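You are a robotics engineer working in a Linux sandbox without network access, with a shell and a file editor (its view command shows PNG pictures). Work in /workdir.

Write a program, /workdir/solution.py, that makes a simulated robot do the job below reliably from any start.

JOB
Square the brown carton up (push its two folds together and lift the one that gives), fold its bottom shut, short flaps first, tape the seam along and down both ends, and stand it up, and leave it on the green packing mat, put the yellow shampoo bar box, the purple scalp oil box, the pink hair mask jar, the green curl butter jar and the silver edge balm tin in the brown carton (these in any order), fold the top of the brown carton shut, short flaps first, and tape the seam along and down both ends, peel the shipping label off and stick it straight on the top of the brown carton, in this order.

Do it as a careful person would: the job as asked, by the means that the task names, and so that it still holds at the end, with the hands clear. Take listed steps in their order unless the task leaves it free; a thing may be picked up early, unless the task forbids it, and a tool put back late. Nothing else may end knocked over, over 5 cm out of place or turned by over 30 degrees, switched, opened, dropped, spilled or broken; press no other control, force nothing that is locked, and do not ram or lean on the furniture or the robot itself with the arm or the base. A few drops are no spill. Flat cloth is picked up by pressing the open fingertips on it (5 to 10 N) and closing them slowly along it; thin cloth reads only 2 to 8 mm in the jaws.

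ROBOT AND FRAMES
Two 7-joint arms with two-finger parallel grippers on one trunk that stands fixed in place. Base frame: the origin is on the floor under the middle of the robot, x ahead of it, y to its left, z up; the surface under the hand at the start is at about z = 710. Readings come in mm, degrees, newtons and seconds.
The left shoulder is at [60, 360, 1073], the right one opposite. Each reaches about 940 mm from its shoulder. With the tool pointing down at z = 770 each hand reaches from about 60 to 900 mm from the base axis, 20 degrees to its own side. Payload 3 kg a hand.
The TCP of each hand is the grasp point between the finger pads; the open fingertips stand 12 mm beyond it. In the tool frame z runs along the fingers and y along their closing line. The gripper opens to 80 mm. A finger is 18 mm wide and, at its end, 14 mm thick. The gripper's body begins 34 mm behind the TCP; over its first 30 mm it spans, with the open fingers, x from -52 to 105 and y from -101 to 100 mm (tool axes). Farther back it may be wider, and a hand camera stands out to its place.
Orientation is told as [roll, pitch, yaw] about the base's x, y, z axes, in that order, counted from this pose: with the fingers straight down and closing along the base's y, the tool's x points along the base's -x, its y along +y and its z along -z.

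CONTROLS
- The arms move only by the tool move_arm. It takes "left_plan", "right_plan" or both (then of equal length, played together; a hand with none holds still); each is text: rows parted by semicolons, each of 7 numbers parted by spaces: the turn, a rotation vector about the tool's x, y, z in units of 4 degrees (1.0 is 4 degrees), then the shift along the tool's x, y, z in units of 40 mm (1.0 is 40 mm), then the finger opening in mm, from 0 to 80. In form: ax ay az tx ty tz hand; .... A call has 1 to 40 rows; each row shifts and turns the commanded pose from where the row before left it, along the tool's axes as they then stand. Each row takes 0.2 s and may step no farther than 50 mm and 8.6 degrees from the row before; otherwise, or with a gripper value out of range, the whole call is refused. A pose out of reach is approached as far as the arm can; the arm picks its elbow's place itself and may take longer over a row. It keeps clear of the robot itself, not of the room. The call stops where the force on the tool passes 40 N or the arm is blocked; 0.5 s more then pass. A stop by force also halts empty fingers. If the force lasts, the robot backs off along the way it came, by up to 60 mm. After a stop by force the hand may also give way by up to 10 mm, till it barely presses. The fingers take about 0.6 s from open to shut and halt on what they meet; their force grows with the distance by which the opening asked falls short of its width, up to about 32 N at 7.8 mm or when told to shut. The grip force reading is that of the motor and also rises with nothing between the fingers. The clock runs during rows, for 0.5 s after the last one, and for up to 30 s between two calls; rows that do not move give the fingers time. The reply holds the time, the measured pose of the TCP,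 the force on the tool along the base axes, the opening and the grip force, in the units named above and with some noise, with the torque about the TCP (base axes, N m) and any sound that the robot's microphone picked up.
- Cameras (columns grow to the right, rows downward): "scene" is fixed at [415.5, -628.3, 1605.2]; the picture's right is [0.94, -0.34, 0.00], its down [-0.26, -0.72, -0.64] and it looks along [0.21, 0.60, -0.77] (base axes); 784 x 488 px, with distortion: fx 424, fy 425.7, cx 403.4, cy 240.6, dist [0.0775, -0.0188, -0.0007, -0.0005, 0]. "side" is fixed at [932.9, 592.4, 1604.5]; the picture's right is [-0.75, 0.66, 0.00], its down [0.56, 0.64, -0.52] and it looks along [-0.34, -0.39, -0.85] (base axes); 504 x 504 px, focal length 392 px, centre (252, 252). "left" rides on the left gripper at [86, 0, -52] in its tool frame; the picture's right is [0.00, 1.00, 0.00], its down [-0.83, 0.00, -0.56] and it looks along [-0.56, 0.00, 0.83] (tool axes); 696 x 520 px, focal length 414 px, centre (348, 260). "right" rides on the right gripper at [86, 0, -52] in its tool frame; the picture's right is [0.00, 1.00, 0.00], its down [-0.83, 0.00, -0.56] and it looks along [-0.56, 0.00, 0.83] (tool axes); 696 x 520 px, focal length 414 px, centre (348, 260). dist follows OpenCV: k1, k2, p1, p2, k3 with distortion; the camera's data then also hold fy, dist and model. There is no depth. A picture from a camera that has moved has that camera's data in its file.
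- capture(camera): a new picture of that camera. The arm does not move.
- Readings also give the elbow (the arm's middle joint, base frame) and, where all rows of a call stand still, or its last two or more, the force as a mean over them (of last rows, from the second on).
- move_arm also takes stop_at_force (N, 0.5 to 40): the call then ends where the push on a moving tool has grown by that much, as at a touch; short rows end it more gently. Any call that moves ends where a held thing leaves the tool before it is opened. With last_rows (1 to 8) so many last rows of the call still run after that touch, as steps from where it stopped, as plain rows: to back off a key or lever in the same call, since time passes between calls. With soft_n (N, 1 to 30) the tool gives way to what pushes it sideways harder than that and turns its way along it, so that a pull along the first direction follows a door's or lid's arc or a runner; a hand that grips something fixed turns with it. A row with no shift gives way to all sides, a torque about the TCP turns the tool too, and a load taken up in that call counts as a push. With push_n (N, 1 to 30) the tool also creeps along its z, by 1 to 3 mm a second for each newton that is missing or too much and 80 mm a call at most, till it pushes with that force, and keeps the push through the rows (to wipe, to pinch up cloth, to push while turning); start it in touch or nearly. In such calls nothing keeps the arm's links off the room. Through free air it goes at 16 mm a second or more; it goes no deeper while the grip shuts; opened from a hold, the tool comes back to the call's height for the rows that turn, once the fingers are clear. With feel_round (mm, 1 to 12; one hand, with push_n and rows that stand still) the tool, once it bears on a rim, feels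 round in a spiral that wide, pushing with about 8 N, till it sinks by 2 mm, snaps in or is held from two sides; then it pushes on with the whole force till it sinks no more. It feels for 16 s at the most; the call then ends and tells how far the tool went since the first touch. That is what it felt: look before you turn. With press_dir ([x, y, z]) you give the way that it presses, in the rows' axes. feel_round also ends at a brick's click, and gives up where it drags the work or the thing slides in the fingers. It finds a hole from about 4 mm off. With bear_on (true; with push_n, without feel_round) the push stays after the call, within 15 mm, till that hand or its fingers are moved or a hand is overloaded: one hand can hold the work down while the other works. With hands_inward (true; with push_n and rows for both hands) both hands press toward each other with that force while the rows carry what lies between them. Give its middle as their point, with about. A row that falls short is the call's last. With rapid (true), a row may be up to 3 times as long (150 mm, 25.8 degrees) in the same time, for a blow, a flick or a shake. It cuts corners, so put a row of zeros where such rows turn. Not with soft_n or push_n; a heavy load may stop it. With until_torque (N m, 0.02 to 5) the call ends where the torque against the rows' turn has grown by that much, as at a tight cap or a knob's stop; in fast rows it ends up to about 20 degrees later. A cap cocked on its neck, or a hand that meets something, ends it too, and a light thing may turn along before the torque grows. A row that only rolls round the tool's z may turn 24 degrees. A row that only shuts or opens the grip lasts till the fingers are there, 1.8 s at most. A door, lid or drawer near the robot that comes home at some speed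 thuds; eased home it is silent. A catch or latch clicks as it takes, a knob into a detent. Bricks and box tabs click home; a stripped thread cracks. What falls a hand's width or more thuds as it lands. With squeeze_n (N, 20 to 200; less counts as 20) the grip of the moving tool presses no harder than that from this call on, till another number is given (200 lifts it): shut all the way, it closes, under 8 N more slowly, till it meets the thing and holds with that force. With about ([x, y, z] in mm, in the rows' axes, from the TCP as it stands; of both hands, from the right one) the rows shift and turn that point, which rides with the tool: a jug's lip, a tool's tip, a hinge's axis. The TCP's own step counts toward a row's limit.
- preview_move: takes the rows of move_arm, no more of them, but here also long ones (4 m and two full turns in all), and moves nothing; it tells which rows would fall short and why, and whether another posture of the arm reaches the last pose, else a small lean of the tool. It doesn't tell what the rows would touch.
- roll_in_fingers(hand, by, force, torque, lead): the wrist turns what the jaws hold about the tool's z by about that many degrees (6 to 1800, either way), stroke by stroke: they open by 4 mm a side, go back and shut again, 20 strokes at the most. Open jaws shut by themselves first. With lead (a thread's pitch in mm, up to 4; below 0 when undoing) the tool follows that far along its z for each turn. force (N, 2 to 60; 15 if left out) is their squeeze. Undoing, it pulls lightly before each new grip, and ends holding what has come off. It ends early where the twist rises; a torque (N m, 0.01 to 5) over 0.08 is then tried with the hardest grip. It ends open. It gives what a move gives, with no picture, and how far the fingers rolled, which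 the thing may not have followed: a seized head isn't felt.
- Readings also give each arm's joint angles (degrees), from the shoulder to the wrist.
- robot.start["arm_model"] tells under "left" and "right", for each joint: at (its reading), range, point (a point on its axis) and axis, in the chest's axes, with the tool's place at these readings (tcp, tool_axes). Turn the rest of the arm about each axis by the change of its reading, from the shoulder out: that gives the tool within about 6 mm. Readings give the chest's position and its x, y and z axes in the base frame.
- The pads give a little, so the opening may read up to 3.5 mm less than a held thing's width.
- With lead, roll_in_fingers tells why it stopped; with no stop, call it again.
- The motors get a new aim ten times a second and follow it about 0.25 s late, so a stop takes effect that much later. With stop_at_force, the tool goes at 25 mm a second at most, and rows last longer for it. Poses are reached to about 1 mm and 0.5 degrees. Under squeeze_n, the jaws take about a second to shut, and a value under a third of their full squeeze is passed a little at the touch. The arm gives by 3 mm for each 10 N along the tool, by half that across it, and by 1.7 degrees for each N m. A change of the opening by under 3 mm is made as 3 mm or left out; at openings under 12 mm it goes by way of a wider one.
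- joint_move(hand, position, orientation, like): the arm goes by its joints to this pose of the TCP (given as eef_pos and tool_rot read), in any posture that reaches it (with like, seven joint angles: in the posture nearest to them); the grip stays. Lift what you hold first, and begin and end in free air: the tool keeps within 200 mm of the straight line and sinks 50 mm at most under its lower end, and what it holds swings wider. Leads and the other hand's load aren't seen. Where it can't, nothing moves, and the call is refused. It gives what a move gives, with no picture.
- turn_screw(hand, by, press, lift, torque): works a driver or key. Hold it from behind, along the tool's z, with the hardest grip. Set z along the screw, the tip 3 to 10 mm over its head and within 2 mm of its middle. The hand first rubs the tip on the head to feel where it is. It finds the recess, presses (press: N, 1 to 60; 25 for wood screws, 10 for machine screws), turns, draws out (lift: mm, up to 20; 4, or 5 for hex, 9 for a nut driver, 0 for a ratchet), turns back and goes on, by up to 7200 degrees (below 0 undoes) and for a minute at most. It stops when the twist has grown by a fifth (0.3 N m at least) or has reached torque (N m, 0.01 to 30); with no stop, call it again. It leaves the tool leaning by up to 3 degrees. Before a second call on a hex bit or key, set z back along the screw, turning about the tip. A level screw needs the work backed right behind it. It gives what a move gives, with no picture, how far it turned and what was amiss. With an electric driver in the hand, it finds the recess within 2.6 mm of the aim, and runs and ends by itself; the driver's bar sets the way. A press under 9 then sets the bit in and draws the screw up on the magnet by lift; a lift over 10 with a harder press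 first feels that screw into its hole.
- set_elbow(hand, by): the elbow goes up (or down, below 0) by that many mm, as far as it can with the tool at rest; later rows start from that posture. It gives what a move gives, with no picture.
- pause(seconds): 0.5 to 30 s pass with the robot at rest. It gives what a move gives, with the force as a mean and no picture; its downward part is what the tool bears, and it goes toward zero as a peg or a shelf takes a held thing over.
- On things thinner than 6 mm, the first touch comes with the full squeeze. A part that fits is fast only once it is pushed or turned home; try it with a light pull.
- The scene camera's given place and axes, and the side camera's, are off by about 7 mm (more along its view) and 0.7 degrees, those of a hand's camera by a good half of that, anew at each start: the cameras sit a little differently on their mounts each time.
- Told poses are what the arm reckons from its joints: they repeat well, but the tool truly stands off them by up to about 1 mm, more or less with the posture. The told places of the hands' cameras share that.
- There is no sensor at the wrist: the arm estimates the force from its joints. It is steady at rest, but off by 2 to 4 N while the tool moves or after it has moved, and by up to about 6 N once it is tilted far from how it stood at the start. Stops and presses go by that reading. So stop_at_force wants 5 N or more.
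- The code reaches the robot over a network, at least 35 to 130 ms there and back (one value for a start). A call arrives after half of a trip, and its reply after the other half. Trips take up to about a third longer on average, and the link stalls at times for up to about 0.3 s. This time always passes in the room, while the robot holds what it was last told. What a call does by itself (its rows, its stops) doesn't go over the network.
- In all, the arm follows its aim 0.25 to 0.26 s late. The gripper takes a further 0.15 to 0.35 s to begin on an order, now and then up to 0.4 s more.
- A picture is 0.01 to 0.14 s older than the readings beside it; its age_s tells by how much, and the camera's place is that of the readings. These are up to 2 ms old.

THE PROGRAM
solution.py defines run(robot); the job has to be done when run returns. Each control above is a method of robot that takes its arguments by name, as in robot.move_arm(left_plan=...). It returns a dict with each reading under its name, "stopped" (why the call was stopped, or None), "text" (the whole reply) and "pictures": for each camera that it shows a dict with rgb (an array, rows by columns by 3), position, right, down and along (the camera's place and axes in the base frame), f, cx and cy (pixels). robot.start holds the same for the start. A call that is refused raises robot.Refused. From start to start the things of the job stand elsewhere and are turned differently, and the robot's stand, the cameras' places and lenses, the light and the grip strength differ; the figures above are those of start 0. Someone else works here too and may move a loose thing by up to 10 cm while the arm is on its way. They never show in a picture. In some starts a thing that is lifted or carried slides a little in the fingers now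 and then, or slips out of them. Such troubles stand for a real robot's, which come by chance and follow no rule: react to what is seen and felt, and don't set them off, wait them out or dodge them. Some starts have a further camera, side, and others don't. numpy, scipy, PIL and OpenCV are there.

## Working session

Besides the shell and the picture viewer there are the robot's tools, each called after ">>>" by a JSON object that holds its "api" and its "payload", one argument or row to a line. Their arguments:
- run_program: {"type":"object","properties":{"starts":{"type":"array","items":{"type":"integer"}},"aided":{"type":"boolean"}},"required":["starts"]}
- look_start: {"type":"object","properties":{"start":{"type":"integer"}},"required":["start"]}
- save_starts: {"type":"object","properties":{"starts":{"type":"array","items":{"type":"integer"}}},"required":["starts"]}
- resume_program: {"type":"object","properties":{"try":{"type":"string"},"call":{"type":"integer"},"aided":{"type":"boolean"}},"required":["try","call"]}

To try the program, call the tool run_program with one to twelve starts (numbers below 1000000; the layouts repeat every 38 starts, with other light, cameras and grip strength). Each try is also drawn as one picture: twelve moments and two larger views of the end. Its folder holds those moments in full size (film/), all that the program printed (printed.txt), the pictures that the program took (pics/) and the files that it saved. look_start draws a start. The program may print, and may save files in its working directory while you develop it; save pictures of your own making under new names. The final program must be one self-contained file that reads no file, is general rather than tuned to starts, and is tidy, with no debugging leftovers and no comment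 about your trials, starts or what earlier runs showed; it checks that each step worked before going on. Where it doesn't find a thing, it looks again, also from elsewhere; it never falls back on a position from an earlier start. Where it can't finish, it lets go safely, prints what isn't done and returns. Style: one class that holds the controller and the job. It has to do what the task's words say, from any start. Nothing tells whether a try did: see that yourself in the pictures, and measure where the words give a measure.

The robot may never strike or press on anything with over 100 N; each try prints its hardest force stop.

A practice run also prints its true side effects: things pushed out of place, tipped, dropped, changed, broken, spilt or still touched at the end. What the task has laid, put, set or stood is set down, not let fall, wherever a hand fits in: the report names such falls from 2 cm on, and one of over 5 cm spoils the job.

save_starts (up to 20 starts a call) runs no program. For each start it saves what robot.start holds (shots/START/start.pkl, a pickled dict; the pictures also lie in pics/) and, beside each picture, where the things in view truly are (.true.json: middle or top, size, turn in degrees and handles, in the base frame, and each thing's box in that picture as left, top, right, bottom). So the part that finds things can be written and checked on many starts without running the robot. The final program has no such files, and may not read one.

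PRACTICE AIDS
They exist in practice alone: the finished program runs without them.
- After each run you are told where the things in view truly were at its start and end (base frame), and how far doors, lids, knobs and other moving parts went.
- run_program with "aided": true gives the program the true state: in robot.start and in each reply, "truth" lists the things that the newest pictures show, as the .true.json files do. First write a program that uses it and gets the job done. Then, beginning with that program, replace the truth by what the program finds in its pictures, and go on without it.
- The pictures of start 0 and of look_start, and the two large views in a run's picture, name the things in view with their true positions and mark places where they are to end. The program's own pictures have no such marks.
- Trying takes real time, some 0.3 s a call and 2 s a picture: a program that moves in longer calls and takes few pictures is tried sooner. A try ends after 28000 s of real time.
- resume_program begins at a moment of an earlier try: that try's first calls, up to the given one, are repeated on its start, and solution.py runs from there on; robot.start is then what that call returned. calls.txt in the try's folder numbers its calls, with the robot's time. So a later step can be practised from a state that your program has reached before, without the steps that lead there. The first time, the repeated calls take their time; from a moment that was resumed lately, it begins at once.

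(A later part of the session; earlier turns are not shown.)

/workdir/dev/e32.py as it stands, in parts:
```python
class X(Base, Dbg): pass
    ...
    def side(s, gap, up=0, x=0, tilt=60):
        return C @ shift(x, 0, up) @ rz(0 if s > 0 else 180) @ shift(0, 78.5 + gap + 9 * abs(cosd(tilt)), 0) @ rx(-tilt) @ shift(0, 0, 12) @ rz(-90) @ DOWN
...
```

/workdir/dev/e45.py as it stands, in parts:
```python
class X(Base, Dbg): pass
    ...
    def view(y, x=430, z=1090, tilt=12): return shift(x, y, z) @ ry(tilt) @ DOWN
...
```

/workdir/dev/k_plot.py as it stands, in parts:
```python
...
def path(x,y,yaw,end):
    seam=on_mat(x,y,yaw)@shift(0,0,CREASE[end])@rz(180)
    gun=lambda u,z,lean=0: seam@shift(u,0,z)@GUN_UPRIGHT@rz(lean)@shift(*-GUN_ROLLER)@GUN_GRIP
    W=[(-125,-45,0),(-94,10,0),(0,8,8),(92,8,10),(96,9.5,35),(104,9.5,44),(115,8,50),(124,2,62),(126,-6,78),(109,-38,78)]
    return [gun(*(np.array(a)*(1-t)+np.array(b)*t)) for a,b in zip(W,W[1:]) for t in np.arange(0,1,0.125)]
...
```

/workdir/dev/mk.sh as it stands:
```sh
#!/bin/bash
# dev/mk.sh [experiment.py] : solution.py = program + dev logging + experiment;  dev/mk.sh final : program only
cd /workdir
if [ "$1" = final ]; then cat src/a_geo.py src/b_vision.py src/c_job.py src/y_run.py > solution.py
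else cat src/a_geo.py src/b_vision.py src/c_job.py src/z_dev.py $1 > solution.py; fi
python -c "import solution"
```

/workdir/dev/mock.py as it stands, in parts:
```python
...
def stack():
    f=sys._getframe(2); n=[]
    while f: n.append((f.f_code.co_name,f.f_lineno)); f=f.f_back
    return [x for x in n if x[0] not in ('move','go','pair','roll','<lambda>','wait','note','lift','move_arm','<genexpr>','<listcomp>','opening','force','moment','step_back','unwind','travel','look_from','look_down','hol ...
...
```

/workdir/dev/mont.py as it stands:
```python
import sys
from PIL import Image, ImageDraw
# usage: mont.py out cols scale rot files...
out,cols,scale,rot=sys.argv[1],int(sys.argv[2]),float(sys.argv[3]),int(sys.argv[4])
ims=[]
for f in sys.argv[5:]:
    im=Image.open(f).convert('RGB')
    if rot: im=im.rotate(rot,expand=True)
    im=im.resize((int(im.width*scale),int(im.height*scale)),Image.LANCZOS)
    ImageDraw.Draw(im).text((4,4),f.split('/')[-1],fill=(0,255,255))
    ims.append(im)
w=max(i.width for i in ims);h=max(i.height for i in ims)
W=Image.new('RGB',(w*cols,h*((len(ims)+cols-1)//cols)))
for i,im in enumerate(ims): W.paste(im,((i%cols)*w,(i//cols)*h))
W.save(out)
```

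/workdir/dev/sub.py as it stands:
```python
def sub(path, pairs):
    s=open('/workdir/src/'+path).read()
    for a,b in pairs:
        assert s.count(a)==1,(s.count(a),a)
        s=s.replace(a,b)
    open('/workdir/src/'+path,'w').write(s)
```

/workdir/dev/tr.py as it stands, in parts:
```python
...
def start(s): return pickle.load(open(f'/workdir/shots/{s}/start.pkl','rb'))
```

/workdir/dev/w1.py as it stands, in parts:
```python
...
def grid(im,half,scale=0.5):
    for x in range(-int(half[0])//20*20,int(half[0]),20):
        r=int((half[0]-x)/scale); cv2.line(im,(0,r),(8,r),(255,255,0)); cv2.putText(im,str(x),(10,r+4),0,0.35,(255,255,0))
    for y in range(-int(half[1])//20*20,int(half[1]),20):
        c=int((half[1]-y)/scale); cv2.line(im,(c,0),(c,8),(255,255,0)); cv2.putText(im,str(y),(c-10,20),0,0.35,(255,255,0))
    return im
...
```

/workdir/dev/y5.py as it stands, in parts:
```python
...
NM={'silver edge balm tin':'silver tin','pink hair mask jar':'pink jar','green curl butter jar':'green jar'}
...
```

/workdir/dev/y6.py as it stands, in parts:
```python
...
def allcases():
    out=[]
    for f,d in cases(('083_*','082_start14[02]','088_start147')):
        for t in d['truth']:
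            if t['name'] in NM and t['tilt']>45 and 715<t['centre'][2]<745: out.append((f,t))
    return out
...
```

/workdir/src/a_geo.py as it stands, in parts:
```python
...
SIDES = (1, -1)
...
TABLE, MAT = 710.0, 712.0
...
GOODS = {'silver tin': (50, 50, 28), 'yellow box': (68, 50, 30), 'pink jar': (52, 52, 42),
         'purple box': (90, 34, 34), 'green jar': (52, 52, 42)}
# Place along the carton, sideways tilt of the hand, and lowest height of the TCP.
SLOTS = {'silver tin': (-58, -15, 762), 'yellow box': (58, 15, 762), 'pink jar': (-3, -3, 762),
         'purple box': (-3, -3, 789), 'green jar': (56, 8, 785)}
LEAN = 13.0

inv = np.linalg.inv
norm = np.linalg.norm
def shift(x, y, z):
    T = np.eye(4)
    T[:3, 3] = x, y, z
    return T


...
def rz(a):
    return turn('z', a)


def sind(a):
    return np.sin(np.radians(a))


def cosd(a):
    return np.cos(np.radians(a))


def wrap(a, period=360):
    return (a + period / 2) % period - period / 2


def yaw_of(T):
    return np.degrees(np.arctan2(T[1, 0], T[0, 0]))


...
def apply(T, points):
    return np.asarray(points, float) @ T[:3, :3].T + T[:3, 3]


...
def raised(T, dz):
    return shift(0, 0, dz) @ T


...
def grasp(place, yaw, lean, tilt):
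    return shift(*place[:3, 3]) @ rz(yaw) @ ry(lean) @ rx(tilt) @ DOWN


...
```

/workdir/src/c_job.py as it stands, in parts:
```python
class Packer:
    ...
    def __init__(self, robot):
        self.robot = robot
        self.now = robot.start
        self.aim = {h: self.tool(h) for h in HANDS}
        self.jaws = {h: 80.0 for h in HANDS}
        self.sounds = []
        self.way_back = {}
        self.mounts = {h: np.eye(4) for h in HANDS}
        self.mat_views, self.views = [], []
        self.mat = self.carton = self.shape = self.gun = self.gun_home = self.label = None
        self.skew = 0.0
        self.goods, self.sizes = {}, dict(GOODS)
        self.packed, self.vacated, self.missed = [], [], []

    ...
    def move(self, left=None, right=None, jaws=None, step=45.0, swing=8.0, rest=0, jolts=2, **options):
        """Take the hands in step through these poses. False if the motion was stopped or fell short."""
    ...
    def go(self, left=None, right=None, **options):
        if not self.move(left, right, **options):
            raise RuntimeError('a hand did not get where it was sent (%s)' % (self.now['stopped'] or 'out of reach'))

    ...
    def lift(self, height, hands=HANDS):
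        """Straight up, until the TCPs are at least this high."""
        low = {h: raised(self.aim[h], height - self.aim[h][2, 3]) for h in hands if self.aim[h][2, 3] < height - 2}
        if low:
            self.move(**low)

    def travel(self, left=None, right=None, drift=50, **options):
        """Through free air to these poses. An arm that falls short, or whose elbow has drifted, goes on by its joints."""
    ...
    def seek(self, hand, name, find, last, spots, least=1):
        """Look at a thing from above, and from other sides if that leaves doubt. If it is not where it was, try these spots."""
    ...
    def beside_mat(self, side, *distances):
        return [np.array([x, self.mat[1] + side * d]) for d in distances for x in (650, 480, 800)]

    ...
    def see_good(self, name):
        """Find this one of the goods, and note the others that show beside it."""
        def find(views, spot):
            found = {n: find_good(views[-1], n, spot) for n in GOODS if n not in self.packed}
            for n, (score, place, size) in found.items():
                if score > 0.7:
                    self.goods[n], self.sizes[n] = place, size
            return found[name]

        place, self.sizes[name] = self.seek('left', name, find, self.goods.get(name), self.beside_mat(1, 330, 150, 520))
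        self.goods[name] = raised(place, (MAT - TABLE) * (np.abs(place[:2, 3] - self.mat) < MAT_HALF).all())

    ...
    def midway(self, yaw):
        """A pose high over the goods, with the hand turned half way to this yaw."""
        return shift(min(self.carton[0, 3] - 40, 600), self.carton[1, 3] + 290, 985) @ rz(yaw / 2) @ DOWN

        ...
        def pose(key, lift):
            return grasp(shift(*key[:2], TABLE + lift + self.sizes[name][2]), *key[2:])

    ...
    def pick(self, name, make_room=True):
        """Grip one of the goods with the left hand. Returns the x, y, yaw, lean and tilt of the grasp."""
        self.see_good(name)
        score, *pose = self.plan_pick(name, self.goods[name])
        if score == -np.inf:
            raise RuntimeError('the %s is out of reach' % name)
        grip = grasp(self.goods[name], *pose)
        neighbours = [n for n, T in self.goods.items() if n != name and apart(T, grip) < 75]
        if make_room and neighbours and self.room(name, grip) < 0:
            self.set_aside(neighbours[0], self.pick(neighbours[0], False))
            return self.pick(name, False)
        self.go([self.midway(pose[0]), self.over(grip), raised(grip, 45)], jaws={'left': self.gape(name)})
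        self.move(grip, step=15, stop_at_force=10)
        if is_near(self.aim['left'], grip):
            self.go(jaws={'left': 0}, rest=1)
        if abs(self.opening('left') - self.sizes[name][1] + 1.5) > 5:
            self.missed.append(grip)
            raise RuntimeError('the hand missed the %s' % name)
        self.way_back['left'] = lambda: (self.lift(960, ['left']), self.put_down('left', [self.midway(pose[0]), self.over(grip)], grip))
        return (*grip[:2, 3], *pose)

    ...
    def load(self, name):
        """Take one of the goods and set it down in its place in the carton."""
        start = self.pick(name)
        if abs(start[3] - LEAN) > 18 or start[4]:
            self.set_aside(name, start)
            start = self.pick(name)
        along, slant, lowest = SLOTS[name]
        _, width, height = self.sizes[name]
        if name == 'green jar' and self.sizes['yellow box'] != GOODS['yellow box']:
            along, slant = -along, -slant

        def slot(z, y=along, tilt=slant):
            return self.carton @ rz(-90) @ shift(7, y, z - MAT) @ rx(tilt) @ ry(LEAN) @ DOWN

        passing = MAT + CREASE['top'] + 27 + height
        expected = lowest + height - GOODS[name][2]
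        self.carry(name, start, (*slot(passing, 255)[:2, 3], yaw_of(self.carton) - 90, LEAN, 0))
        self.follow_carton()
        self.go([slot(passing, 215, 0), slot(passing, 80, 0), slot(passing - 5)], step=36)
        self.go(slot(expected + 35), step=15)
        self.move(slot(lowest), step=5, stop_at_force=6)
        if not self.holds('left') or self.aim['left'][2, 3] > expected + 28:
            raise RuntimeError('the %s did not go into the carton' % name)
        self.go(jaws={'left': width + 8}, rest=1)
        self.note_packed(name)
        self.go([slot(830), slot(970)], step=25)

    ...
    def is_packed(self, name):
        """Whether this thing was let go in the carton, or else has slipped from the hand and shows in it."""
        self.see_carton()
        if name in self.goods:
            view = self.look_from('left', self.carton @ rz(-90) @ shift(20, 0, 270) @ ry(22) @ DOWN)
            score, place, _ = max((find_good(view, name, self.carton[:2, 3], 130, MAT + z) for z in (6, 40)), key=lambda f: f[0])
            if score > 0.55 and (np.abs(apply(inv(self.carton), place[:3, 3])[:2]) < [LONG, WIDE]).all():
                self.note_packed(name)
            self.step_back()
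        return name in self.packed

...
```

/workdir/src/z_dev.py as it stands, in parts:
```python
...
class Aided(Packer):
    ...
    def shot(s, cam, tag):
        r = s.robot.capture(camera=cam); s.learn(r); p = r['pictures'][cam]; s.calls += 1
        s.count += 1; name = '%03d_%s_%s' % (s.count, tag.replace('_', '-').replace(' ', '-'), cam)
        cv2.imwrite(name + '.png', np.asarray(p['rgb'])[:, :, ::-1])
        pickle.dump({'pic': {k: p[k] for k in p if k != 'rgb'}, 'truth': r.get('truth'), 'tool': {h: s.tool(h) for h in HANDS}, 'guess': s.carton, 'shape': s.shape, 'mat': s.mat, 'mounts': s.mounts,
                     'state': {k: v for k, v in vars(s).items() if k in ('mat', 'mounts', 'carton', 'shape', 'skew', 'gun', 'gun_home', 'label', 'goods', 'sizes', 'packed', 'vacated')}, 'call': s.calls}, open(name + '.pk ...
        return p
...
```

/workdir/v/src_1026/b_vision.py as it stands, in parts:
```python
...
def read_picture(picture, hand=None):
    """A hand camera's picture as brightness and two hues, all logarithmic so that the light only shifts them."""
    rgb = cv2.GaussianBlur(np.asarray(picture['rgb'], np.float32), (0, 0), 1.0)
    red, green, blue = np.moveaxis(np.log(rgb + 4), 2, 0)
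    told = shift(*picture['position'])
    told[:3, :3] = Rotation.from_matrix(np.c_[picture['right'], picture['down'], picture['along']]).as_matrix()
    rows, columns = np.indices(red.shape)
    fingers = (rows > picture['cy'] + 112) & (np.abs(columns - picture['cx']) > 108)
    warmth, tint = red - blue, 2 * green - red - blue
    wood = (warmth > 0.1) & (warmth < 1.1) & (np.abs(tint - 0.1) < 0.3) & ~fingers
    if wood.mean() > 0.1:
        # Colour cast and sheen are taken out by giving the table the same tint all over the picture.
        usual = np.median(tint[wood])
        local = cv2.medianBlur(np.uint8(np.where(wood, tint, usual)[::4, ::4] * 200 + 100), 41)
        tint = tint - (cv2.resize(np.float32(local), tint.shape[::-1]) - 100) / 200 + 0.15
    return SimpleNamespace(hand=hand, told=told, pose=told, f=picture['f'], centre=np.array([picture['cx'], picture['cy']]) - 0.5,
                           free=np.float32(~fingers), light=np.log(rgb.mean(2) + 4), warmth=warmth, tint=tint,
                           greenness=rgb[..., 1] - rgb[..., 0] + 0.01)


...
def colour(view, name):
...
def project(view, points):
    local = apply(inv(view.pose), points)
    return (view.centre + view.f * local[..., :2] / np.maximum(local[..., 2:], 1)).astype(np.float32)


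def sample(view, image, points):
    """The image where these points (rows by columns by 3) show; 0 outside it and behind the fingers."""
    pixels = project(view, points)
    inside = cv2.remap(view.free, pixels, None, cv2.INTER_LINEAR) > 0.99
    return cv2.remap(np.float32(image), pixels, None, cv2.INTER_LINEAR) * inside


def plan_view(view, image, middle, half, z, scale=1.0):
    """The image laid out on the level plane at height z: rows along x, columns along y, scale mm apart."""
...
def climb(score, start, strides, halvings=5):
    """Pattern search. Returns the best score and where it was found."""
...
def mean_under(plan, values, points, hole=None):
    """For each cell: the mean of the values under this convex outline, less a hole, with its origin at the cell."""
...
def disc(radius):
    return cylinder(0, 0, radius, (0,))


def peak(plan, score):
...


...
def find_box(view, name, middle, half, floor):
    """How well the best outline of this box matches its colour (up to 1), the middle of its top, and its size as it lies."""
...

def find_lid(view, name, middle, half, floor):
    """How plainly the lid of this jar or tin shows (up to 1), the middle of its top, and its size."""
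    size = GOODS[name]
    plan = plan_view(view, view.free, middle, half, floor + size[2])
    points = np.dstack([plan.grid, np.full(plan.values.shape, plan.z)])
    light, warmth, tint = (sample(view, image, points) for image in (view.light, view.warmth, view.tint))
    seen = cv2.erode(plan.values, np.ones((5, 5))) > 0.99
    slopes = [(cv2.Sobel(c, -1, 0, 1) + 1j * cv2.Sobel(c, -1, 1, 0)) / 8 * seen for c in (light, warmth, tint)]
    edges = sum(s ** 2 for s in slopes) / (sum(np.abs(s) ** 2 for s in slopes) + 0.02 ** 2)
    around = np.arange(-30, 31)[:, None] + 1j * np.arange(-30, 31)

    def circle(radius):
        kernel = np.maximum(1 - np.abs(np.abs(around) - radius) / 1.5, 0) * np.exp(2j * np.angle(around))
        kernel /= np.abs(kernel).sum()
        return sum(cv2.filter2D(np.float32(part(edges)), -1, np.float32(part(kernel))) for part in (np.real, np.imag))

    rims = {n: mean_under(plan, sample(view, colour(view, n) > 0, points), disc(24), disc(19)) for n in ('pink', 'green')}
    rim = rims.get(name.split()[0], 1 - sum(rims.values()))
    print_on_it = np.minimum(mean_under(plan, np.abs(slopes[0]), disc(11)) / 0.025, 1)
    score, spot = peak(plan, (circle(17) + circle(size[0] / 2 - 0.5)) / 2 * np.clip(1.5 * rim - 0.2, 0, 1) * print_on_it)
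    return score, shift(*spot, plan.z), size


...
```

View /tmp/m.png

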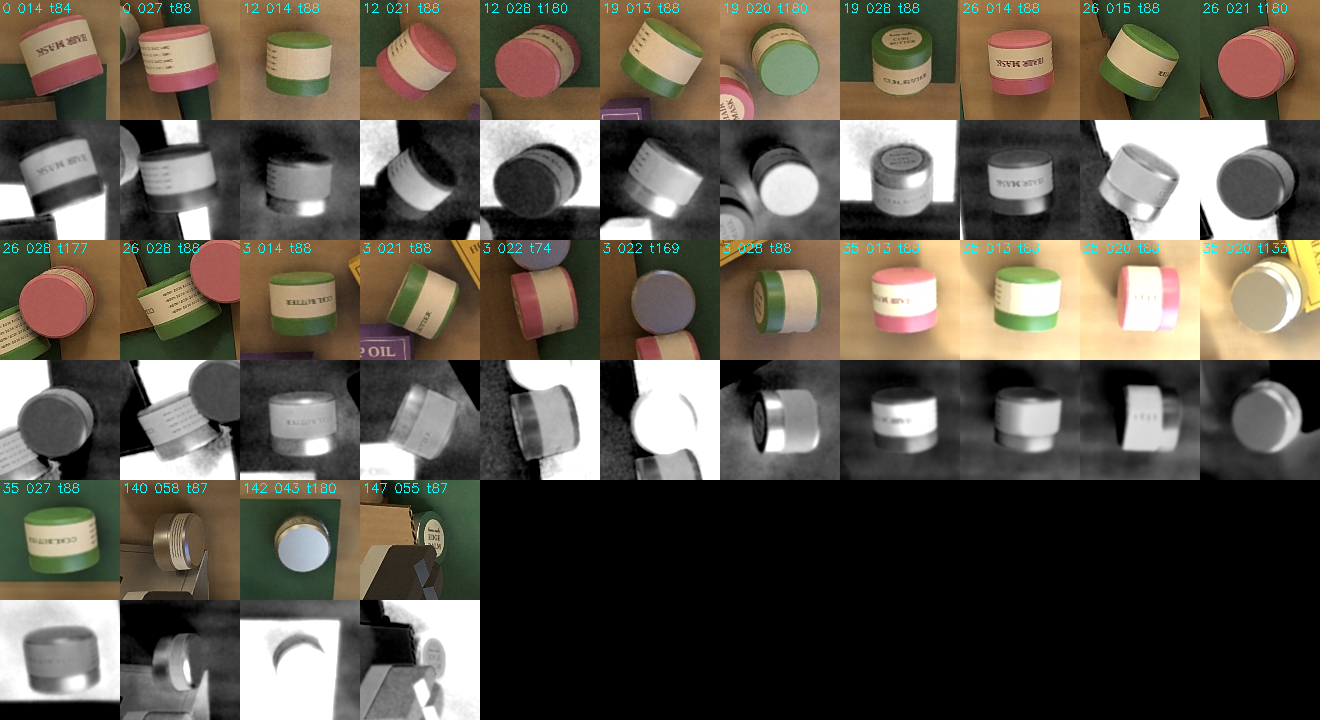

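```bash
cd /workdir && python - <<'E'
import sys; sys.path.insert(0,'dev')
from sub import sub
s=open('src/b_vision.py').read()
i=s.index('def find_lid(')
s=s[:i]+'''def slopes_of(images):
    return [(cv2.Sobel(c, -1, 0, 1) + 1j * cv2.Sobel(c, -1, 1, 0)) / 8 for c in images]


def edges_of(slopes, spread=1):
    """Complex numbers whose size, up to 1, tells how plain an edge is, and whose angle is twice that of its normal."""
    def spread_out(values):
        return cv2.blur(np.float32(values), (spread, spread))

    doubled = sum(s ** 2 for s in slopes)
    return (spread_out(doubled.real) + 1j * spread_out(doubled.imag)) / (spread_out(sum(np.abs(s) ** 2 for s in slopes)) + 0.02 ** 2)


def own_colour(view, name):
    """Where the colour of this jar shows. For the tin, that is wherever no colour of the other goods does."""
    shows = {n: colour(view, n) > 0 for n in ('pink', 'green', 'yellow', 'purple')}
    return shows.get(name.split()[0], ~np.any(list(shows.values()), 0))


def find_lid(view, name, middle, half, floor, upturned):
    """How plainly the lid of this jar or tin, or else its plain bottom, shows (up to 1), the middle of that, and its size."""
    size = GOODS[name]
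    plan = plan_view(view, view.free, middle, half, floor + size[2])
    points = np.dstack([plan.grid, np.full(plan.values.shape, plan.z)])
    seen = cv2.erode(plan.values, np.ones((5, 5))) > 0.99
    slopes = [s * seen for s in slopes_of(sample(view, image, points) for image in (view.light, view.warmth, view.tint))]
    edges = edges_of(slopes)
    around = np.arange(-30, 31)[:, None] + 1j * np.arange(-30, 31)

    def circle(radius):
        kernel = np.maximum(1 - np.abs(np.abs(around) - radius) / 1.5, 0) * np.exp(2j * np.angle(around))
        kernel /= np.abs(kernel).sum()
        return sum(cv2.filter2D(np.float32(part(edges)), -1, np.float32(part(kernel))) for part in (np.real, np.imag))

    own = sample(view, own_colour(view, name), points)
    print_on_it = np.minimum(mean_under(plan, np.abs(slopes[0]), disc(11)) / 0.025, 1)
    rim = circle(size[0] / 2 - 0.5)
    lid = (circle(17) + rim) / 2 * print_on_it
    bottom = upturned * rim * (1 - print_on_it ** 2) * mean_under(plan, own, disc(15))
    score, spot = peak(plan, np.maximum(lid, bottom) * np.clip(1.5 * mean_under(plan, own, disc(24), disc(19)) - 0.2, 0, 1))
    return score, shift(*spot, plan.z), size


def find_lying(view, name, middle, half, floor):
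    """The same for a jar or tin on its side, which is told by its outline and the edge of its lid."""
    width, _, height = GOODS[name]
    ends, lid_edge = height / 2 * np.array(SIDES), height / 2 - LIDS[name]
    lines = [[(along, a) for a in np.linspace(-66, 66, 9)] for along in (*ends, lid_edge)]
    lines += [[(along, a) for along in np.linspace(*ends, 6)] for a in (-85, 85)]
    pieces = np.array([piece for line in lines for piece in zip(line, line[1:])])
    coloured = np.array([(height / 2 - 7 if 'jar' in name else -5, a) for a in (-40, -20, 0, 20, 40)])
    slopes = [s * cv2.erode(view.free, np.ones((5, 5))) for s in slopes_of((view.light, view.warmth, view.tint))]
    own = np.float32(own_colour(view, name))

    def surface(poses, spots):
        """Spots are given by how far along the axis they lie, and how far round from the side that faces the camera."""
        centre = np.c_[poses[:, :2], np.full(len(poses), floor + width / 2)]
        axis = np.c_[-sind(poses[:, 2]), cosd(poses[:, 2]), 0 * poses[:, 2]]
        across = np.cross(axis, view.pose[:3, 3] - centre)
        across /= norm(across, axis=1, keepdims=True)
        basis = np.stack([centre, axis, across * width / 2, np.cross(across, axis) * width / 2], 1)
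        return project(view, np.c_[np.ones(len(spots)), spots[:, 0], sind(spots[:, 1]), cosd(spots[:, 1])] @ basis)

    def rate(poses, edges):
        first, second = surface(poses, pieces[:, 0]), surface(poses, pieces[:, 1])
        found = cv2.remap(edges, (first + second) / 2, None, cv2.INTER_LINEAR) @ [1, 1j]
        lined_up = -(found * np.exp(-2j * np.angle((second - first) @ [1j, 1]))).real
        return lined_up.mean(1) * np.minimum(1.3 * cv2.remap(own, surface(poses, coloured), None, cv2.INTER_LINEAR).mean(1), 1)

    rough, fine = (np.float32(np.dstack([e.real, e.imag])) for e in (edges_of(slopes, 7), edges_of(slopes, 2)))
    plan = plan_view(view, view.free, middle, half, floor + width / 2, 4.0)
    spots = plan.grid[plan.values > 0.99]
    poses = [np.c_[spots, np.full(len(spots), yaw)] for yaw in range(0, 360, 15) if len(spots)]
    tries = [climb(lambda p: rate(p[None], fine)[0], some[rate(some, rough).argmax()], (2, 2, 6), 2) for some in poses]
    score, p = max(tries, key=lambda t: t[0], default=(0, (*middle, 0)))
    return score, shift(*p[:2], floor + width) @ rz(p[2]), (width, height, width)


def find_good(view, name, middle, half=280, floor=TABLE, tumbled=False):
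    """A jar or tin that may have tumbled is also looked for on its lid and on its side."""
    if 'box' in name:
        return find_box(view, name, middle, half, floor)
    found = find_lid(view, name, middle, half, floor, tumbled)
    return max(found, find_lying(view, name, middle, half, floor), key=lambda f: f[0]) if tumbled and found[0] < 0.7 else found
'''
open('src/b_vision.py','w').write(s)
sub('a_geo.py',[("# Place along the carton,","LIDS = {'silver tin': 11, 'pink jar': 14, 'green jar': 14}\n# Place along the carton,")])
E
dev/mk.sh; cat > dev/y7.py <<'E'
import sys,time; sys.path.insert(0,'/workdir/dev')
from y6 import *
from multiprocessing import Pool
def one(c):
    f,t=c; v=load(f)[0]; p=project(v,np.array([t['centre']]))[0]
    if not(30<p[0]<666 and 30<p[1]<490) or p[1]>350 and abs(p[0]-348)>90: return None
    mid=v.pose[:2,3]+[110,0]; t0=time.time()
    s,T,size=find_good(v,NM[t['name']],mid,tumbled=True)
    return '%s %s %-10s t%3d px%s: %.2f %s err %.0f yaw %.0f  %.1fs'%(f.split('/')[-2][9:],f.split('/')[-1][:3],NM[t['name']],t['tilt'],p.astype(int),s,'L' if size[0]!=size[1] else 'U',norm(T[:2,3]-t['centre'][:2]),wrap(yaw_of(T)-t['yaw'],180),time.time()-t0)
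if __name__=='__main__':
    C=allcases(); C=[c for c in C if '083_' in c[0]][::2]+[c for c in C if '083_' not in c[0]][:26]
    with Pool(2) as P:
        for r in P.map(one,C):
            if r: print(r)
E
time python dev/y7.py; python - <<'E'
import cv2,sys
sys.path.insert(0,'/workdir/dev')
from y6 import *
o=[]
for f,t in allcases():
    if '140' in f or '147' in f:
        v=load(f)[0]; p=project(v,np.array([t['centre']]))[0].astype(int)
        if 30<p[0]<666 and 30<p[1]<490 and len(o)<10: o.append(cv2.resize(cv2.copyMakeBorder(cv2.imread(f[:-4]+'.png'),60,60,60,60,0)[p[1]:p[1]+120,p[0]:p[0]+120],None,fx=2,fy=2))
o+=[o[0]*0]*(10-len(o))
cv2.imwrite('/tmp/m.png',np.vstack([np.hstack(o[:5]),np.hstack(o[5:])]))
E
```

```text
0 015 pink jar   t 84 px[ 40 188]: 0.76 L err 4 yaw -2  1.8s
0 027 pink jar   t 88 px[170 234]: 0.88 L err 1 yaw 2  1.8s
12 014 green jar  t 88 px[433 246]: 0.85 L err 2 yaw 4  1.9s
12 016 green jar  t 88 px[345 392]: 0.91 L err 2 yaw -1  1.9s
12 021 pink jar   t 88 px[219 295]: 0.92 L err 3 yaw -0  2.3s
12 028 pink jar   t180 px[125 273]: 0.90 U err 1 yaw -69  0.1s
19 013 green jar  t 88 px[270 200]: 0.86 L err 3 yaw 4  1.8s
19 020 green jar  t180 px[451 317]: 0.94 U err 4 yaw -76  0.1s
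19 022 green jar  t180 px[366 446]: 0.86 U err 5 yaw -76  0.1s
19 027 green jar  t 88 px[119 264]: 0.89 L err 1 yaw -0  1.8s
26 014 pink jar   t 88 px[268 263]: 0.88 L err 1 yaw -0  1.8s
26 017 pink jar   t 88 px[366 148]: 0.90 L err 1 yaw -0  1.8s
26 021 pink jar   t180 px[188 228]: 0.96 U err 0 yaw 65  0.1s
26 028 pink jar   t177 px[204 225]: 0.94 U err 1 yaw 70  0.1s
26 029 pink jar   t177 px[385 334]: 0.95 U err 1 yaw 70  0.3s
26 031 pink jar   t177 px[300 105]: 0.95 U err 1 yaw 70  0.1s
3 014 green jar  t 88 px[299 221]: 0.86 L err 3 yaw 5  2.3s
3 021 pink jar   t 74 px[ 95 106]: 0.83 L err 3 yaw 58  1.9s
3 021 silver tin t169 px[86 34]: 0.74 L err 238 yaw -10  1.9s
3 023 pink jar   t 74 px[ 43 287]: 0.73 L err 5 yaw 64  2.3s
3 023 silver tin t169 px[ 34 226]: 0.62 L err 53 yaw 32  1.8s
3 024 green jar  t 88 px[425 135]: 0.94 L err 2 yaw 2  1.8s
3 028 green jar  t 88 px[465 261]: 0.93 L err 3 yaw -16  2.0s
3 030 green jar  t 88 px[377 404]: 0.90 L err 3 yaw -18  1.9s
35 013 pink jar   t 88 px[286 252]: 0.88 L err 4 yaw 0  1.8s
35 016 pink jar   t 88 px[384 149]: 0.87 L err 4 yaw -1  1.7s
35 020 pink jar   t 88 px[425 239]: 0.88 L err 5 yaw 4  2.0s
35 021 pink jar   t 88 px[586 346]: 0.74 L err 5 yaw -2  2.3s
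35 022 pink jar   t 88 px[339 385]: 0.90 L err 5 yaw 2  2.0s
35 023 pink jar   t 88 px[536 134]: 0.87 L err 6 yaw 6  1.8s
35 027 pink jar   t 88 px[276 253]: 0.92 L err 3 yaw 0  1.9s
35 027 silver tin t133 px[485 139]: 0.74 U err 4 yaw 71  0.2s
35 028 green jar  t 88 px[324 359]: 0.90 L err 4 yaw 5  2.2s
35 029 silver tin t133 px[387 306]: 0.45 L err 80 yaw 5  2.0s
35 030 green jar  t 88 px[224 150]: 0.93 L err 2 yaw 0  1.9s
140 057 silver tin t 87 px[109 331]: 0.69 L err 2 yaw -3  1.9s
140 058 silver tin t 87 px[172 328]: 0.65 L err 3 yaw 3  1.9s
140 059 silver tin t 87 px[ 98 332]: 0.72 L err 1 yaw 4  2.1s
140 060 silver tin t 87 px[231 347]: 0.53 L err 2 yaw 3  1.8s
140 061 silver tin t 87 px[315 454]: 0.59 L err 4 yaw 0  1.7s
140 068 silver tin t 87 px[307 334]: 0.62 L err 2 yaw 9  1.7s
140 069 silver tin t 87 px[176 327]: 0.67 L err 2 yaw 3  1.7s
140 070 silver tin t 87 px[100 331]: 0.74 L err 2 yaw 3  1.8s
real	0m37.186s
user	1m3.105s
sys	0m4.286s
```

View /tmp/m.png

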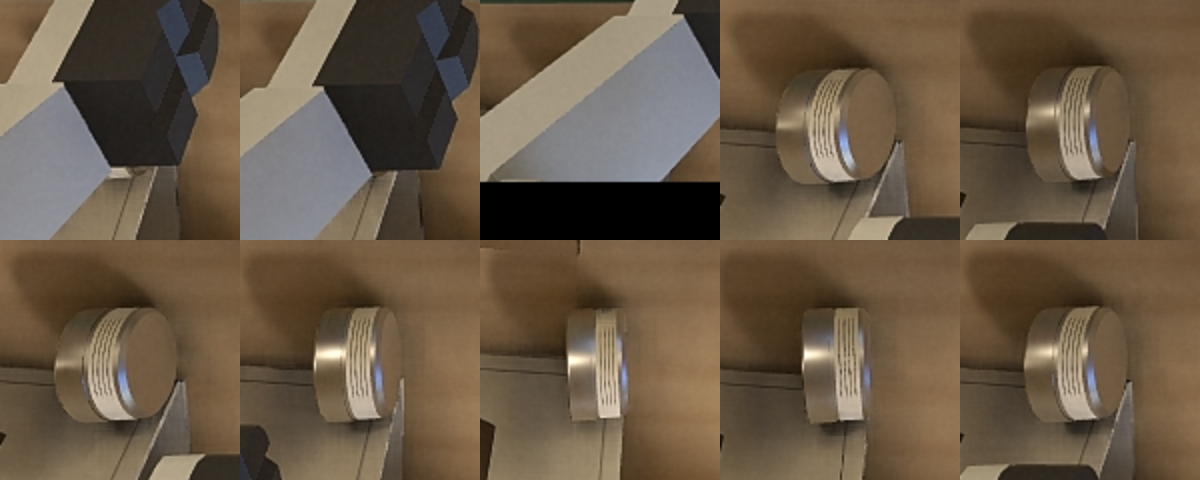

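```bash
cd /workdir && python - <<'E'
import sys; sys.path.insert(0,'dev')
from sub import sub
sub('b_vision.py',[("""    ends, lid_edge = height / 2 * np.array(SIDES), height / 2 - LIDS[name]
    lines = [[(along, a) for a in np.linspace(-66, 66, 9)] for along in (*ends, lid_edge)]
    lines += [[(along, a) for along in np.linspace(*ends, 6)] for a in (-85, 85)]
""","""    lines = [[(along, a) for a in np.linspace(-66, 66, 9)] for along in RINGS[name.split()[1]]]
    lines += [[(along, a) for along in np.linspace(-height / 2, height / 2, 6)] for a in (-85, 85)]
"""),("its outline and the edge of its lid","its outline and the rings round it")])
sub('a_geo.py',[("LIDS = {'silver tin': 11, 'pink jar': 14, 'green jar': 14}\n","# Heights, from the middle, of the plainest edges that run round a jar and the tin.\nRINGS = {'jar': (21, 7, -21), 'tin': (14, 1, -10)}\n")])
E
dev/mk.sh; cat > dev/y8.py <<'E'
import sys,time; sys.path.insert(0,'/workdir/dev')
from y6 import *
import solution
from multiprocessing import Pool
V=[(14,1,-10),(14,1,-10,-14),(13,2,-10),(13,0.5,-11),(13,1.5,-11.5)]
def one(c):
    f,t=c; v=load(f)[0]; o=[]
    for r in V:
        solution.RINGS['tin']=r
        s,T,size=find_lying(v,'silver tin',t['centre'][:2],30,TABLE); o.append('%.2f/%.0f'%(s,norm(T[:2,3]-t['centre'][:2])))
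    return f[-26:]+' '.join(o)
def neg(f):
    v,d=load(f); o=[]; solution.RINGS['tin']=V[0]
    T={NM[t['name']]:t for t in d['truth'] if t['name'] in NM}
    for n in ('silver tin','green jar'):
        s,P,_=find_lying(v,n,v.pose[:2,3]+[110,0],280,TABLE); s2,P2,_=find_lid(v,n,v.pose[:2,3]+[110,0],280,TABLE,True)
        far=lambda P:n not in T or norm(P[:2,3]-T[n]['centre'][:2])>25
        o.append((n,round(float(s),2),far(P),P[:2,3].round().tolist(),round(s2,2)*far(P2)))
    return f[14:],o
if __name__=='__main__':
    C=[c for c in allcases() if ('140' in c[0] or '147' in c[0]) and 'tin' in c[1]['name']][4:22]
    F=sorted(glob.glob('/workdir/runs/089_*/*_seek_left.pkl'))[::3][:30]
    with Pool(2) as P:
        for r in P.map(one,C): print(r)
        R=P.map(neg,F)
        for k in (0,1):
            print(sorted([(o[k][1],o[k][2]) for f,o in R])[::-1][:14]); print(sorted([o[k][4] for f,o in R])[::-1][:8])
        print(sorted([(o[0][1],f,o[0][3]) for f,o in R])[::-1][:5])
E
time python dev/y8.py
```

```text
start140/050_seek_left.pkl0.00/0 0.00/0 0.00/0 0.00/0 0.00/0
start140/051_seek_left.pkl0.00/0 0.00/0 0.00/0 0.00/0 0.00/0
start140/052_seek_left.pkl0.00/0 0.00/0 0.00/0 0.00/0 0.00/0
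start140/053_seek_left.pkl0.00/0 0.00/0 0.00/0 0.00/0 0.00/0
start140/054_seek_left.pkl0.00/0 0.00/0 0.00/0 0.00/0 0.00/0
start140/055_seek_left.pkl0.00/0 0.00/0 0.00/0 0.00/0 0.00/0
start140/056_seek_left.pkl0.00/0 0.00/0 0.00/0 0.00/0 0.00/0
start140/057_seek_left.pkl0.85/2 0.75/2 0.83/2 0.84/2 0.85/2
start140/058_seek_left.pkl0.81/2 0.74/2 0.79/2 0.78/1 0.80/1
start140/059_seek_left.pkl0.87/2 0.78/1 0.84/2 0.86/1 0.86/1
start140/060_seek_left.pkl0.66/1 0.62/2 0.63/3 0.64/1 0.66/2
start140/061_seek_left.pkl0.73/2 0.69/2 0.70/3 0.70/2 0.71/2
start140/062_seek_left.pkl0.00/0 0.00/0 0.00/0 0.00/0 0.00/0
start140/063_seek_left.pkl0.00/0 0.00/0 0.00/0 0.00/0 0.00/0
start140/064_seek_left.pkl0.00/0 0.00/0 0.00/0 0.00/0 0.00/0
start140/065_seek_left.pkl0.00/0 0.00/0 0.00/0 0.00/0 0.00/0
start140/066_seek_left.pkl0.00/0 0.00/0 0.00/0 0.00/0 0.00/0
start140/067_seek_left.pkl0.00/0 0.00/0 0.00/0 0.00/0 0.00/0
[(0.62, np.True_), (0.59, np.True_), (0.59, np.False_), (0.57, np.True_), (0.55, np.True_), (0.55, np.False_), (0.54, np.True_), (0.54, np.True_), (0.53, np.True_), (0.53, np.True_), (0.53, np.True_), (0.51, np.True_), (0.51, np.False_), (0.49, np.True_)]
[np.float64(0.41), np.float64(0.41), np.float64(0.41), np.float64(0.4), np.float64(0.39), np.float64(0.38), np.float64(0.38), np.float64(0.37)]
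[(0.46, np.False_), (0.46, np.False_), (0.44, np.False_), (0.44, np.False_), (0.43, np.True_), (0.43, np.False_), (0.42, np.True_), (0.42, np.False_), (0.4, np.True_), (0.4, np.True_), (0.4, np.False_), (0.4, np.False_), (0.39, np.True_), (0.39, np.True_)]
[np.float64(0.29), np.float64(0.28), np.float64(0.28), np.float64(0.27), np.float64(0.27), np.float64(0.26), np.float64(0.26), np.float64(0.26)]
[(0.62, '089_start153/036_seek_left.pkl', [889.0, 453.0]), (0.59, '089_start159/043_seek_left.pkl', [900.0, 419.0]), (0.59, '089_start155/059_seek_left.pkl', [925.0, 345.0]), (0.57, '089_start155/050_seek_left.pkl', [558.0, 322.0]), (0.55, '089_start161/037_seek_left.pkl', [902.0, 505.0])]
real	1m7.322s
user	1m54.510s
sys	0m7.156s
```

```bash
cd /workdir && python - <<'E'
import sys; sys.path.insert(0,'dev')
from sub import sub
sub('b_vision.py',[("    return score, shift(*p[:2], floor + width) @ rz(p[2]), (width, height, width)","    return 1.5 * score - 0.36, shift(*p[:2], floor + width) @ rz(p[2]), (width, height, width)")])
sub('a_geo.py',[("LEAN = 13.0\n","RESTS_ON = {'purple box': 'pink jar', 'green jar': 'yellow box'}\nLEAN = 13.0\n")])
sub('c_job.py',[
("        self.packed, self.vacated, self.missed = [], [], []","        self.handled, self.packed, self.vacated, self.missed = [], [], [], []"),
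("""            found = {n: find_good(views[-1], n, spot) for n in GOODS if n not in self.packed}
""","""            found = {n: find_good(views[-1], n, spot, n == name and tumbled) for n in GOODS if n not in self.packed}
"""),
("""        place, self.sizes[name] = self.seek('left', name, find, self.goods.get(name), self.beside_mat(1, 330, 150, 520))
""","""        tumbled = name in self.handled
        place, self.sizes[name] = self.seek('left', name, find, self.goods.get(name), self.beside_mat(1, 330, 150, 520, -20))
"""),
("""        self.move(grip, step=15, stop_at_force=10)
""","""        self.move(grip, step=15, stop_at_force=10)
        self.handled.append(name)
"""),
("""        if name == 'green jar' and self.sizes['yellow box'] != GOODS['yellow box']:
            along, slant = -along, -slant
""","""        if name in RESTS_ON and self.sizes[RESTS_ON[name]] != GOODS[RESTS_ON[name]]:
            along, slant, lowest = *SLOTS['silver tin'][:2], 741 + GOODS[name][2]
"""),
("""        if name in self.goods:
            view = self.look_from""","""        if name in self.goods and name in self.handled:
            view = self.look_from"""),
("find_good(view, name, self.carton[:2, 3], 130, MAT + z)","find_good(view, name, self.carton[:2, 3], True, 130, MAT + z)"),
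])
sub('b_vision.py',[("def find_good(view, name, middle, half=280, floor=TABLE, tumbled=False):","def find_good(view, name, middle, tumbled, half=280, floor=TABLE):")])
sub('z_dev.py',[("'packed', 'vacated')","'packed', 'vacated', 'handled')")])
E
dev/mk.sh; cat > /tmp/a.py <<'E'
import sys; sys.path.insert(0,'/workdir/dev')
from y1 import *
for f in sorted(glob.glob('/workdir/runs/08[489]_*/*is-packed_left.pkl')):
    v,d=load(f); s=d['state']; T={t['name']:t for t in d['truth']}
    name=[n for n in SLOTS if n not in s['packed']][0]; o=[]
    for n in {name,'silver tin'}-set(s['packed']):
        r=max((find_good(v,n,s['carton'][:2,3],True,130,MAT+z) for z in (6,40)),key=lambda f:f[0])
        o.append((n,round(float(r[0]),2),apply(inv(s['carton']),r[1][:3,3]).round().tolist(),r[2]))
    print(f[14:30],o)
E
python /tmp/a.py
```

```text
084_start131/046 [('yellow box', 0.21, [100.0, -22.0, 36.0], (68, 50, 30))]
084_start132/054 [('pink jar', 0.23, [63.0, 3.0, 92.0], (52, 42, 52))]
084_start134/047 [('yellow box', 0.16, [92.0, -40.0, 74.0], (50, 30, 68))]
084_start140/055 [('pink jar', 0.44, [72.0, -11.0, 58.0], (52, 42, 52))]
084_start140/063 [('purple box', 0.0, [-92.0, 181.0, 74.0], (90, 34, 34))]
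084_start146/052 [('yellow box', 0.14, [-34.0, -27.0, 74.0], (50, 30, 68))]
084_start147/046 [('yellow box', 0.23, [101.0, -48.0, 74.0], (50, 30, 68))]
088_start134/048 [('yellow box', 0.1, [88.0, -42.0, 74.0], (50, 30, 68))]
088_start147/044 [('silver tin', 0.33, [-89.0, -39.0, 56.0], (50, 28, 50))]
088_start147/086 [('silver tin', 0.32, [-77.0, -27.0, 90.0], (50, 28, 50))]
088_start147/128 [('silver tin', 0.39, [-78.0, -27.0, 90.0], (50, 28, 50))]
088_start147/171 [('silver tin', 0.35, [-78.0, -29.0, 90.0], (50, 28, 50))]
088_start152/053 [('silver tin', 0.39, [-87.0, -39.0, 56.0], (50, 28, 50))]
088_start152/057 [('silver tin', 0.39, [-85.0, -39.0, 56.0], (50, 28, 50))]
088_start152/061 [('silver tin', 0.4, [-85.0, -38.0, 56.0], (50, 28, 50))]
088_start152/065 [('silver tin', 0.4, [-85.0, -41.0, 56.0], (50, 28, 50))]
088_start154/049 [('silver tin', 0.53, [48.0, 46.0, 90.0], (50, 28, 50))]
088_start154/062 [('pink jar', 0.45, [74.0, -11.0, 58.0], (52, 42, 52))]
088_start154/071 [('purple box', -0.98, [-32.0, 6.0, 40.0], (90, 34, 34))]
088_start156/044 [('silver tin', 0.28, [66.0, 56.0, 68.0], (50, 50, 28))]
088_start157/060 [('green jar', 0.03, [126.0, 109.0, 92.0], (52, 42, 52))]
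089_start152/053 [('silver tin', 0.45, [-85.0, -39.0, 56.0], (50, 28, 50))]
089_start152/063 [('yellow box', 0.16, [-44.0, 49.0, 36.0], (68, 50, 30))]
089_start155/049 [('pink jar', 0.48, [67.0, -4.0, 92.0], (52, 42, 52))]
089_start155/058 [('purple box', -0.96, [-27.0, -4.0, 40.0], (90, 34, 34))]
089_start159/050 [('silver tin', 0.4, [-2.0, 24.0, 34.0], (50, 50, 28))]
```

```bash
cd /workdir && grep -h "TROUBLE\|SEEK.*\(tin\|jar\|box\)" runs/088_start154/log.txt | cut -c1-130 | sed -n '4,16p'; python dev/mont.py /tmp/m.png 2 1 0 runs/088_start154/049_is-packed_left.png runs/089_start155/049_is-packed_left.png
```

```text
TROUBLE a hand did not get where it was sent (stopped in row 16 (left hand): the held thing left the tool; the commanded pose is n
SEEK 51 silver tin 2 [423,366,738] 0 tilt 0 ((50, 50, 28),) err [0.0,-0.7]
SEEK 55 yellow box 1 [767,471,740] -76 tilt 0 ((68, 50, 30),) err [0.0,-1.4]
SEEK 59 pink jar 1 [377,134,752] 0 tilt 0 ((52, 52, 42),) err [0.0,-0.7]
TROUBLE a hand did not get where it was sent (stopped in row 3 (left hand): the force on the tool changed by as much as was asked;
SEEK 64 pink jar 2 [375,210,752] 0 tilt 0 ((52, 52, 42),) err [0.0,-1.7]
SEEK 68 purple box 1 [630,428,744] -56 tilt 0 ((90, 34, 34),) err [1.5,-0.9]
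TROUBLE a hand did not get where it was sent (stopped in row 4 (left hand): the held thing left the tool; the commanded pose is no
SEEK 72 purple box 1 [632,427,744] -56 tilt 0 ((90, 34, 34),) err [1.5,0.1]
SEEK 76 green jar 1 [538,553,752] 0 tilt 0 ((52, 52, 42),) err [0.5,-0.9]
```

View /tmp/m.png

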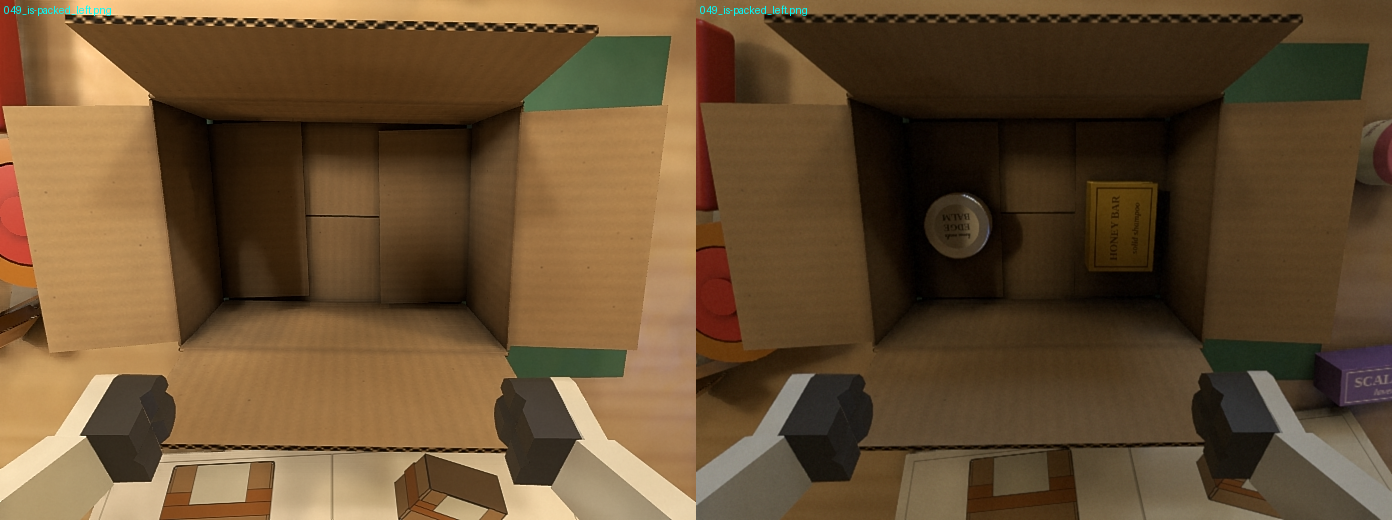

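```bash
cd /workdir && python - <<'E'
import sys; sys.path.insert(0,'dev')
from sub import sub
sub('b_vision.py',[
("""    coloured = np.array([(height / 2 - 7 if 'jar' in name else -5, a) for a in (-40, -20, 0, 20, 40)])
""",""),
("""    own = np.float32(own_colour(view, name))
""","""    bands = {-5: view.pale & own_colour(view, 'tin'), (14 if 'jar' in name else -4): own_colour(view, name)}
    bands = [(np.array([(along, a) for a in range(-40, 41, 16)]), np.float32(shows)) for along, shows in bands.items()]
"""),
("""        return lined_up.mean(1) * np.minimum(1.3 * cv2.remap(own, surface(poses, coloured), None, cv2.INTER_LINEAR).mean(1), 1)
""","""        shares = [cv2.remap(shows, surface(poses, band), None, cv2.INTER_LINEAR).mean(1) for band, shows in bands]
        return lined_up.mean(1) * np.minimum(1.6 * np.min(shares, 0), 1)
"""),
("""    if wood.mean() > 0.1:
""","""    pale = warmth < np.median(warmth[wood] if wood.any() else warmth) - 0.1
    if wood.mean() > 0.1:
"""),
("warmth=warmth, tint=tint,\n","warmth=warmth, tint=tint, pale=pale,\n"),
])
sub('c_job.py',[("if score > 0.55 and (np.abs","if score > 0.58 and (np.abs")])
E
dev/mk.sh; python /tmp/a.py | cut -c1-60 | grep -v box | tr '\n' ' '; sed -i 's/mid,tumbled=True/mid,True/' dev/y7.py; python dev/y7.py | awk '{print $1,$2,$3,$(NF-6),$(NF-5),$(NF-3)}' | tr '\n' '|'
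```

```text
084_start132/054 [('pink jar', 0.03, [-75.0, 1.0, 48.0], (52 084_start140/055 [('pink jar', 0.0, [-137.0, 122.0, 48.0], ( 088_start147/044 [('silver tin', 0.32, [75.0, 60.0, 34.0], ( 088_start147/086 [('silver tin', 0.31, [0.0, 28.0, 34.0], (5 088_start147/128 [('silver tin', 0.31, [72.0, 53.0, 34.0], ( 088_start147/171 [('silver tin', 0.35, [-50.0, -47.0, 34.0], 088_start152/053 [('silver tin', 0.38, [1.0, 27.0, 34.0], (5 088_start152/057 [('silver tin', 0.38, [1.0, 26.0, 34.0], (5 088_start152/061 [('silver tin', 0.37, [-1.0, 27.0, 34.0], ( 088_start152/065 [('silver tin', 0.39, [-0.0, 27.0, 34.0], ( 088_start154/049 [('silver tin', 0.45, [-2.0, 25.0, 34.0], ( 088_start154/062 [('pink jar', 0.07, [-78.0, 1.0, 58.0], (52 088_start156/044 [('silver tin', 0.28, [66.0, 56.0, 68.0], ( 088_start157/060 [('green jar', 0.0, [104.0, 98.0, 82.0], (5 089_start152/053 [('silver tin', 0.39, [1.0, 26.0, 34.0], (5 089_start155/049 [('pink jar', 0.14, [-76.0, -7.0, 58.0], (5 089_start159/050 [('silver tin', 0.4, [-2.0, 24.0, 34.0], (5 0 015 pink 0.78 L 4|0 027 pink 0.96 L 1|12 014 green 0.91 L 2|12 016 green 1.01 L 2|12 021 pink 1.02 L 3|12 028 pink 0.90 U 1|19 013 green 0.93 L 3|19 020 green 0.94 U 4|19 022 green 0.86 U 5|19 027 green 0.97 L 1|26 014 pink 0.96 L 1|26 017 pink 0.99 L 1|26 021 pink 0.96 U 0|26 028 pink 0.94 U 1|26 029 pink 0.95 U 1|26 031 pink 0.95 U 1|3 014 green 0.93 L 3|3 021 pink 0.89 L 3|3 021 silver 0.76 L 234|3 023 pink 0.74 L 5|3 023 silver 0.56 U 4|3 024 green 1.04 L 2|3 028 green 1.03 L 3|3 030 green 0.99 L 3|35 013 pink 0.96 L 4|35 016 pink 0.95 L 4|35 020 pink 0.96 L 5|35 021 pink 0.76 L 5|35 022 pink 0.99 L 5|35 023 pink 0.95 L 6|35 027 pink 1.02 L 3|35 027 silver 0.74 U 4|35 028 green 0.99 L 4|35 029 silver 0.30 L 243|35 030 green 1.03 L 2|140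 057 silver 0.92 L 2|140 058 silver 0.85 L 2|140 059 silver 0.94 L 2|140 060 silver 0.64 L 1|140 061 silver 0.73 L 3|140 068 silver 0.84 L 1|140 069 silver 0.88 L 1|140 070 silver 0.98 L 2|
```

```bash
cd /workdir && cat > dev/x10.py <<'E'

class Rough(Aided):
    victims = None
    def carry(s, name, start, goal):
        if s.victims is None:
            s.rng = np.random.default_rng(int(abs(s.mat[0] * 1000))); s.victims = [['silver tin', 'pink jar'], ['silver tin', 'green jar'], ['pink jar', 'green jar']][s.rng.integers(3)]
        if name not in s.victims: return super().carry(name, start, goal)
        s.victims.remove(name)
        spots = [np.array([x, s.carton[1, 3] + y]) for x in (620, 660, 700, 740) for y in (320, 360, 400, 440)]
        P = shift(*max(spots, key=lambda p: min([norm(p - T[:2, 3]) for n, T in s.goods.items() if n != name] + [120])), 0)
        s.lift(930, ['left']); s.way_back.clear()
        s.go([s.midway(start[2]), s.midway(0), grasp(raised(P, 900), 0, 10, 0), grasp(raised(P, 845), 0, 84 + 8 * s.rng.random(), 0)])
        s.go(jaws={'left': 80}, rest=2); s.go(raised(s.aim['left'], 100)); s.travel(s.midway(0))
        raise RuntimeError('let fall on purpose: ' + name)
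def run(robot):
    b = Rough(robot); b.run(); b.shot('scene', 'end')
E
dev/mk.sh dev/x10.py
```

```text
(no output)
```

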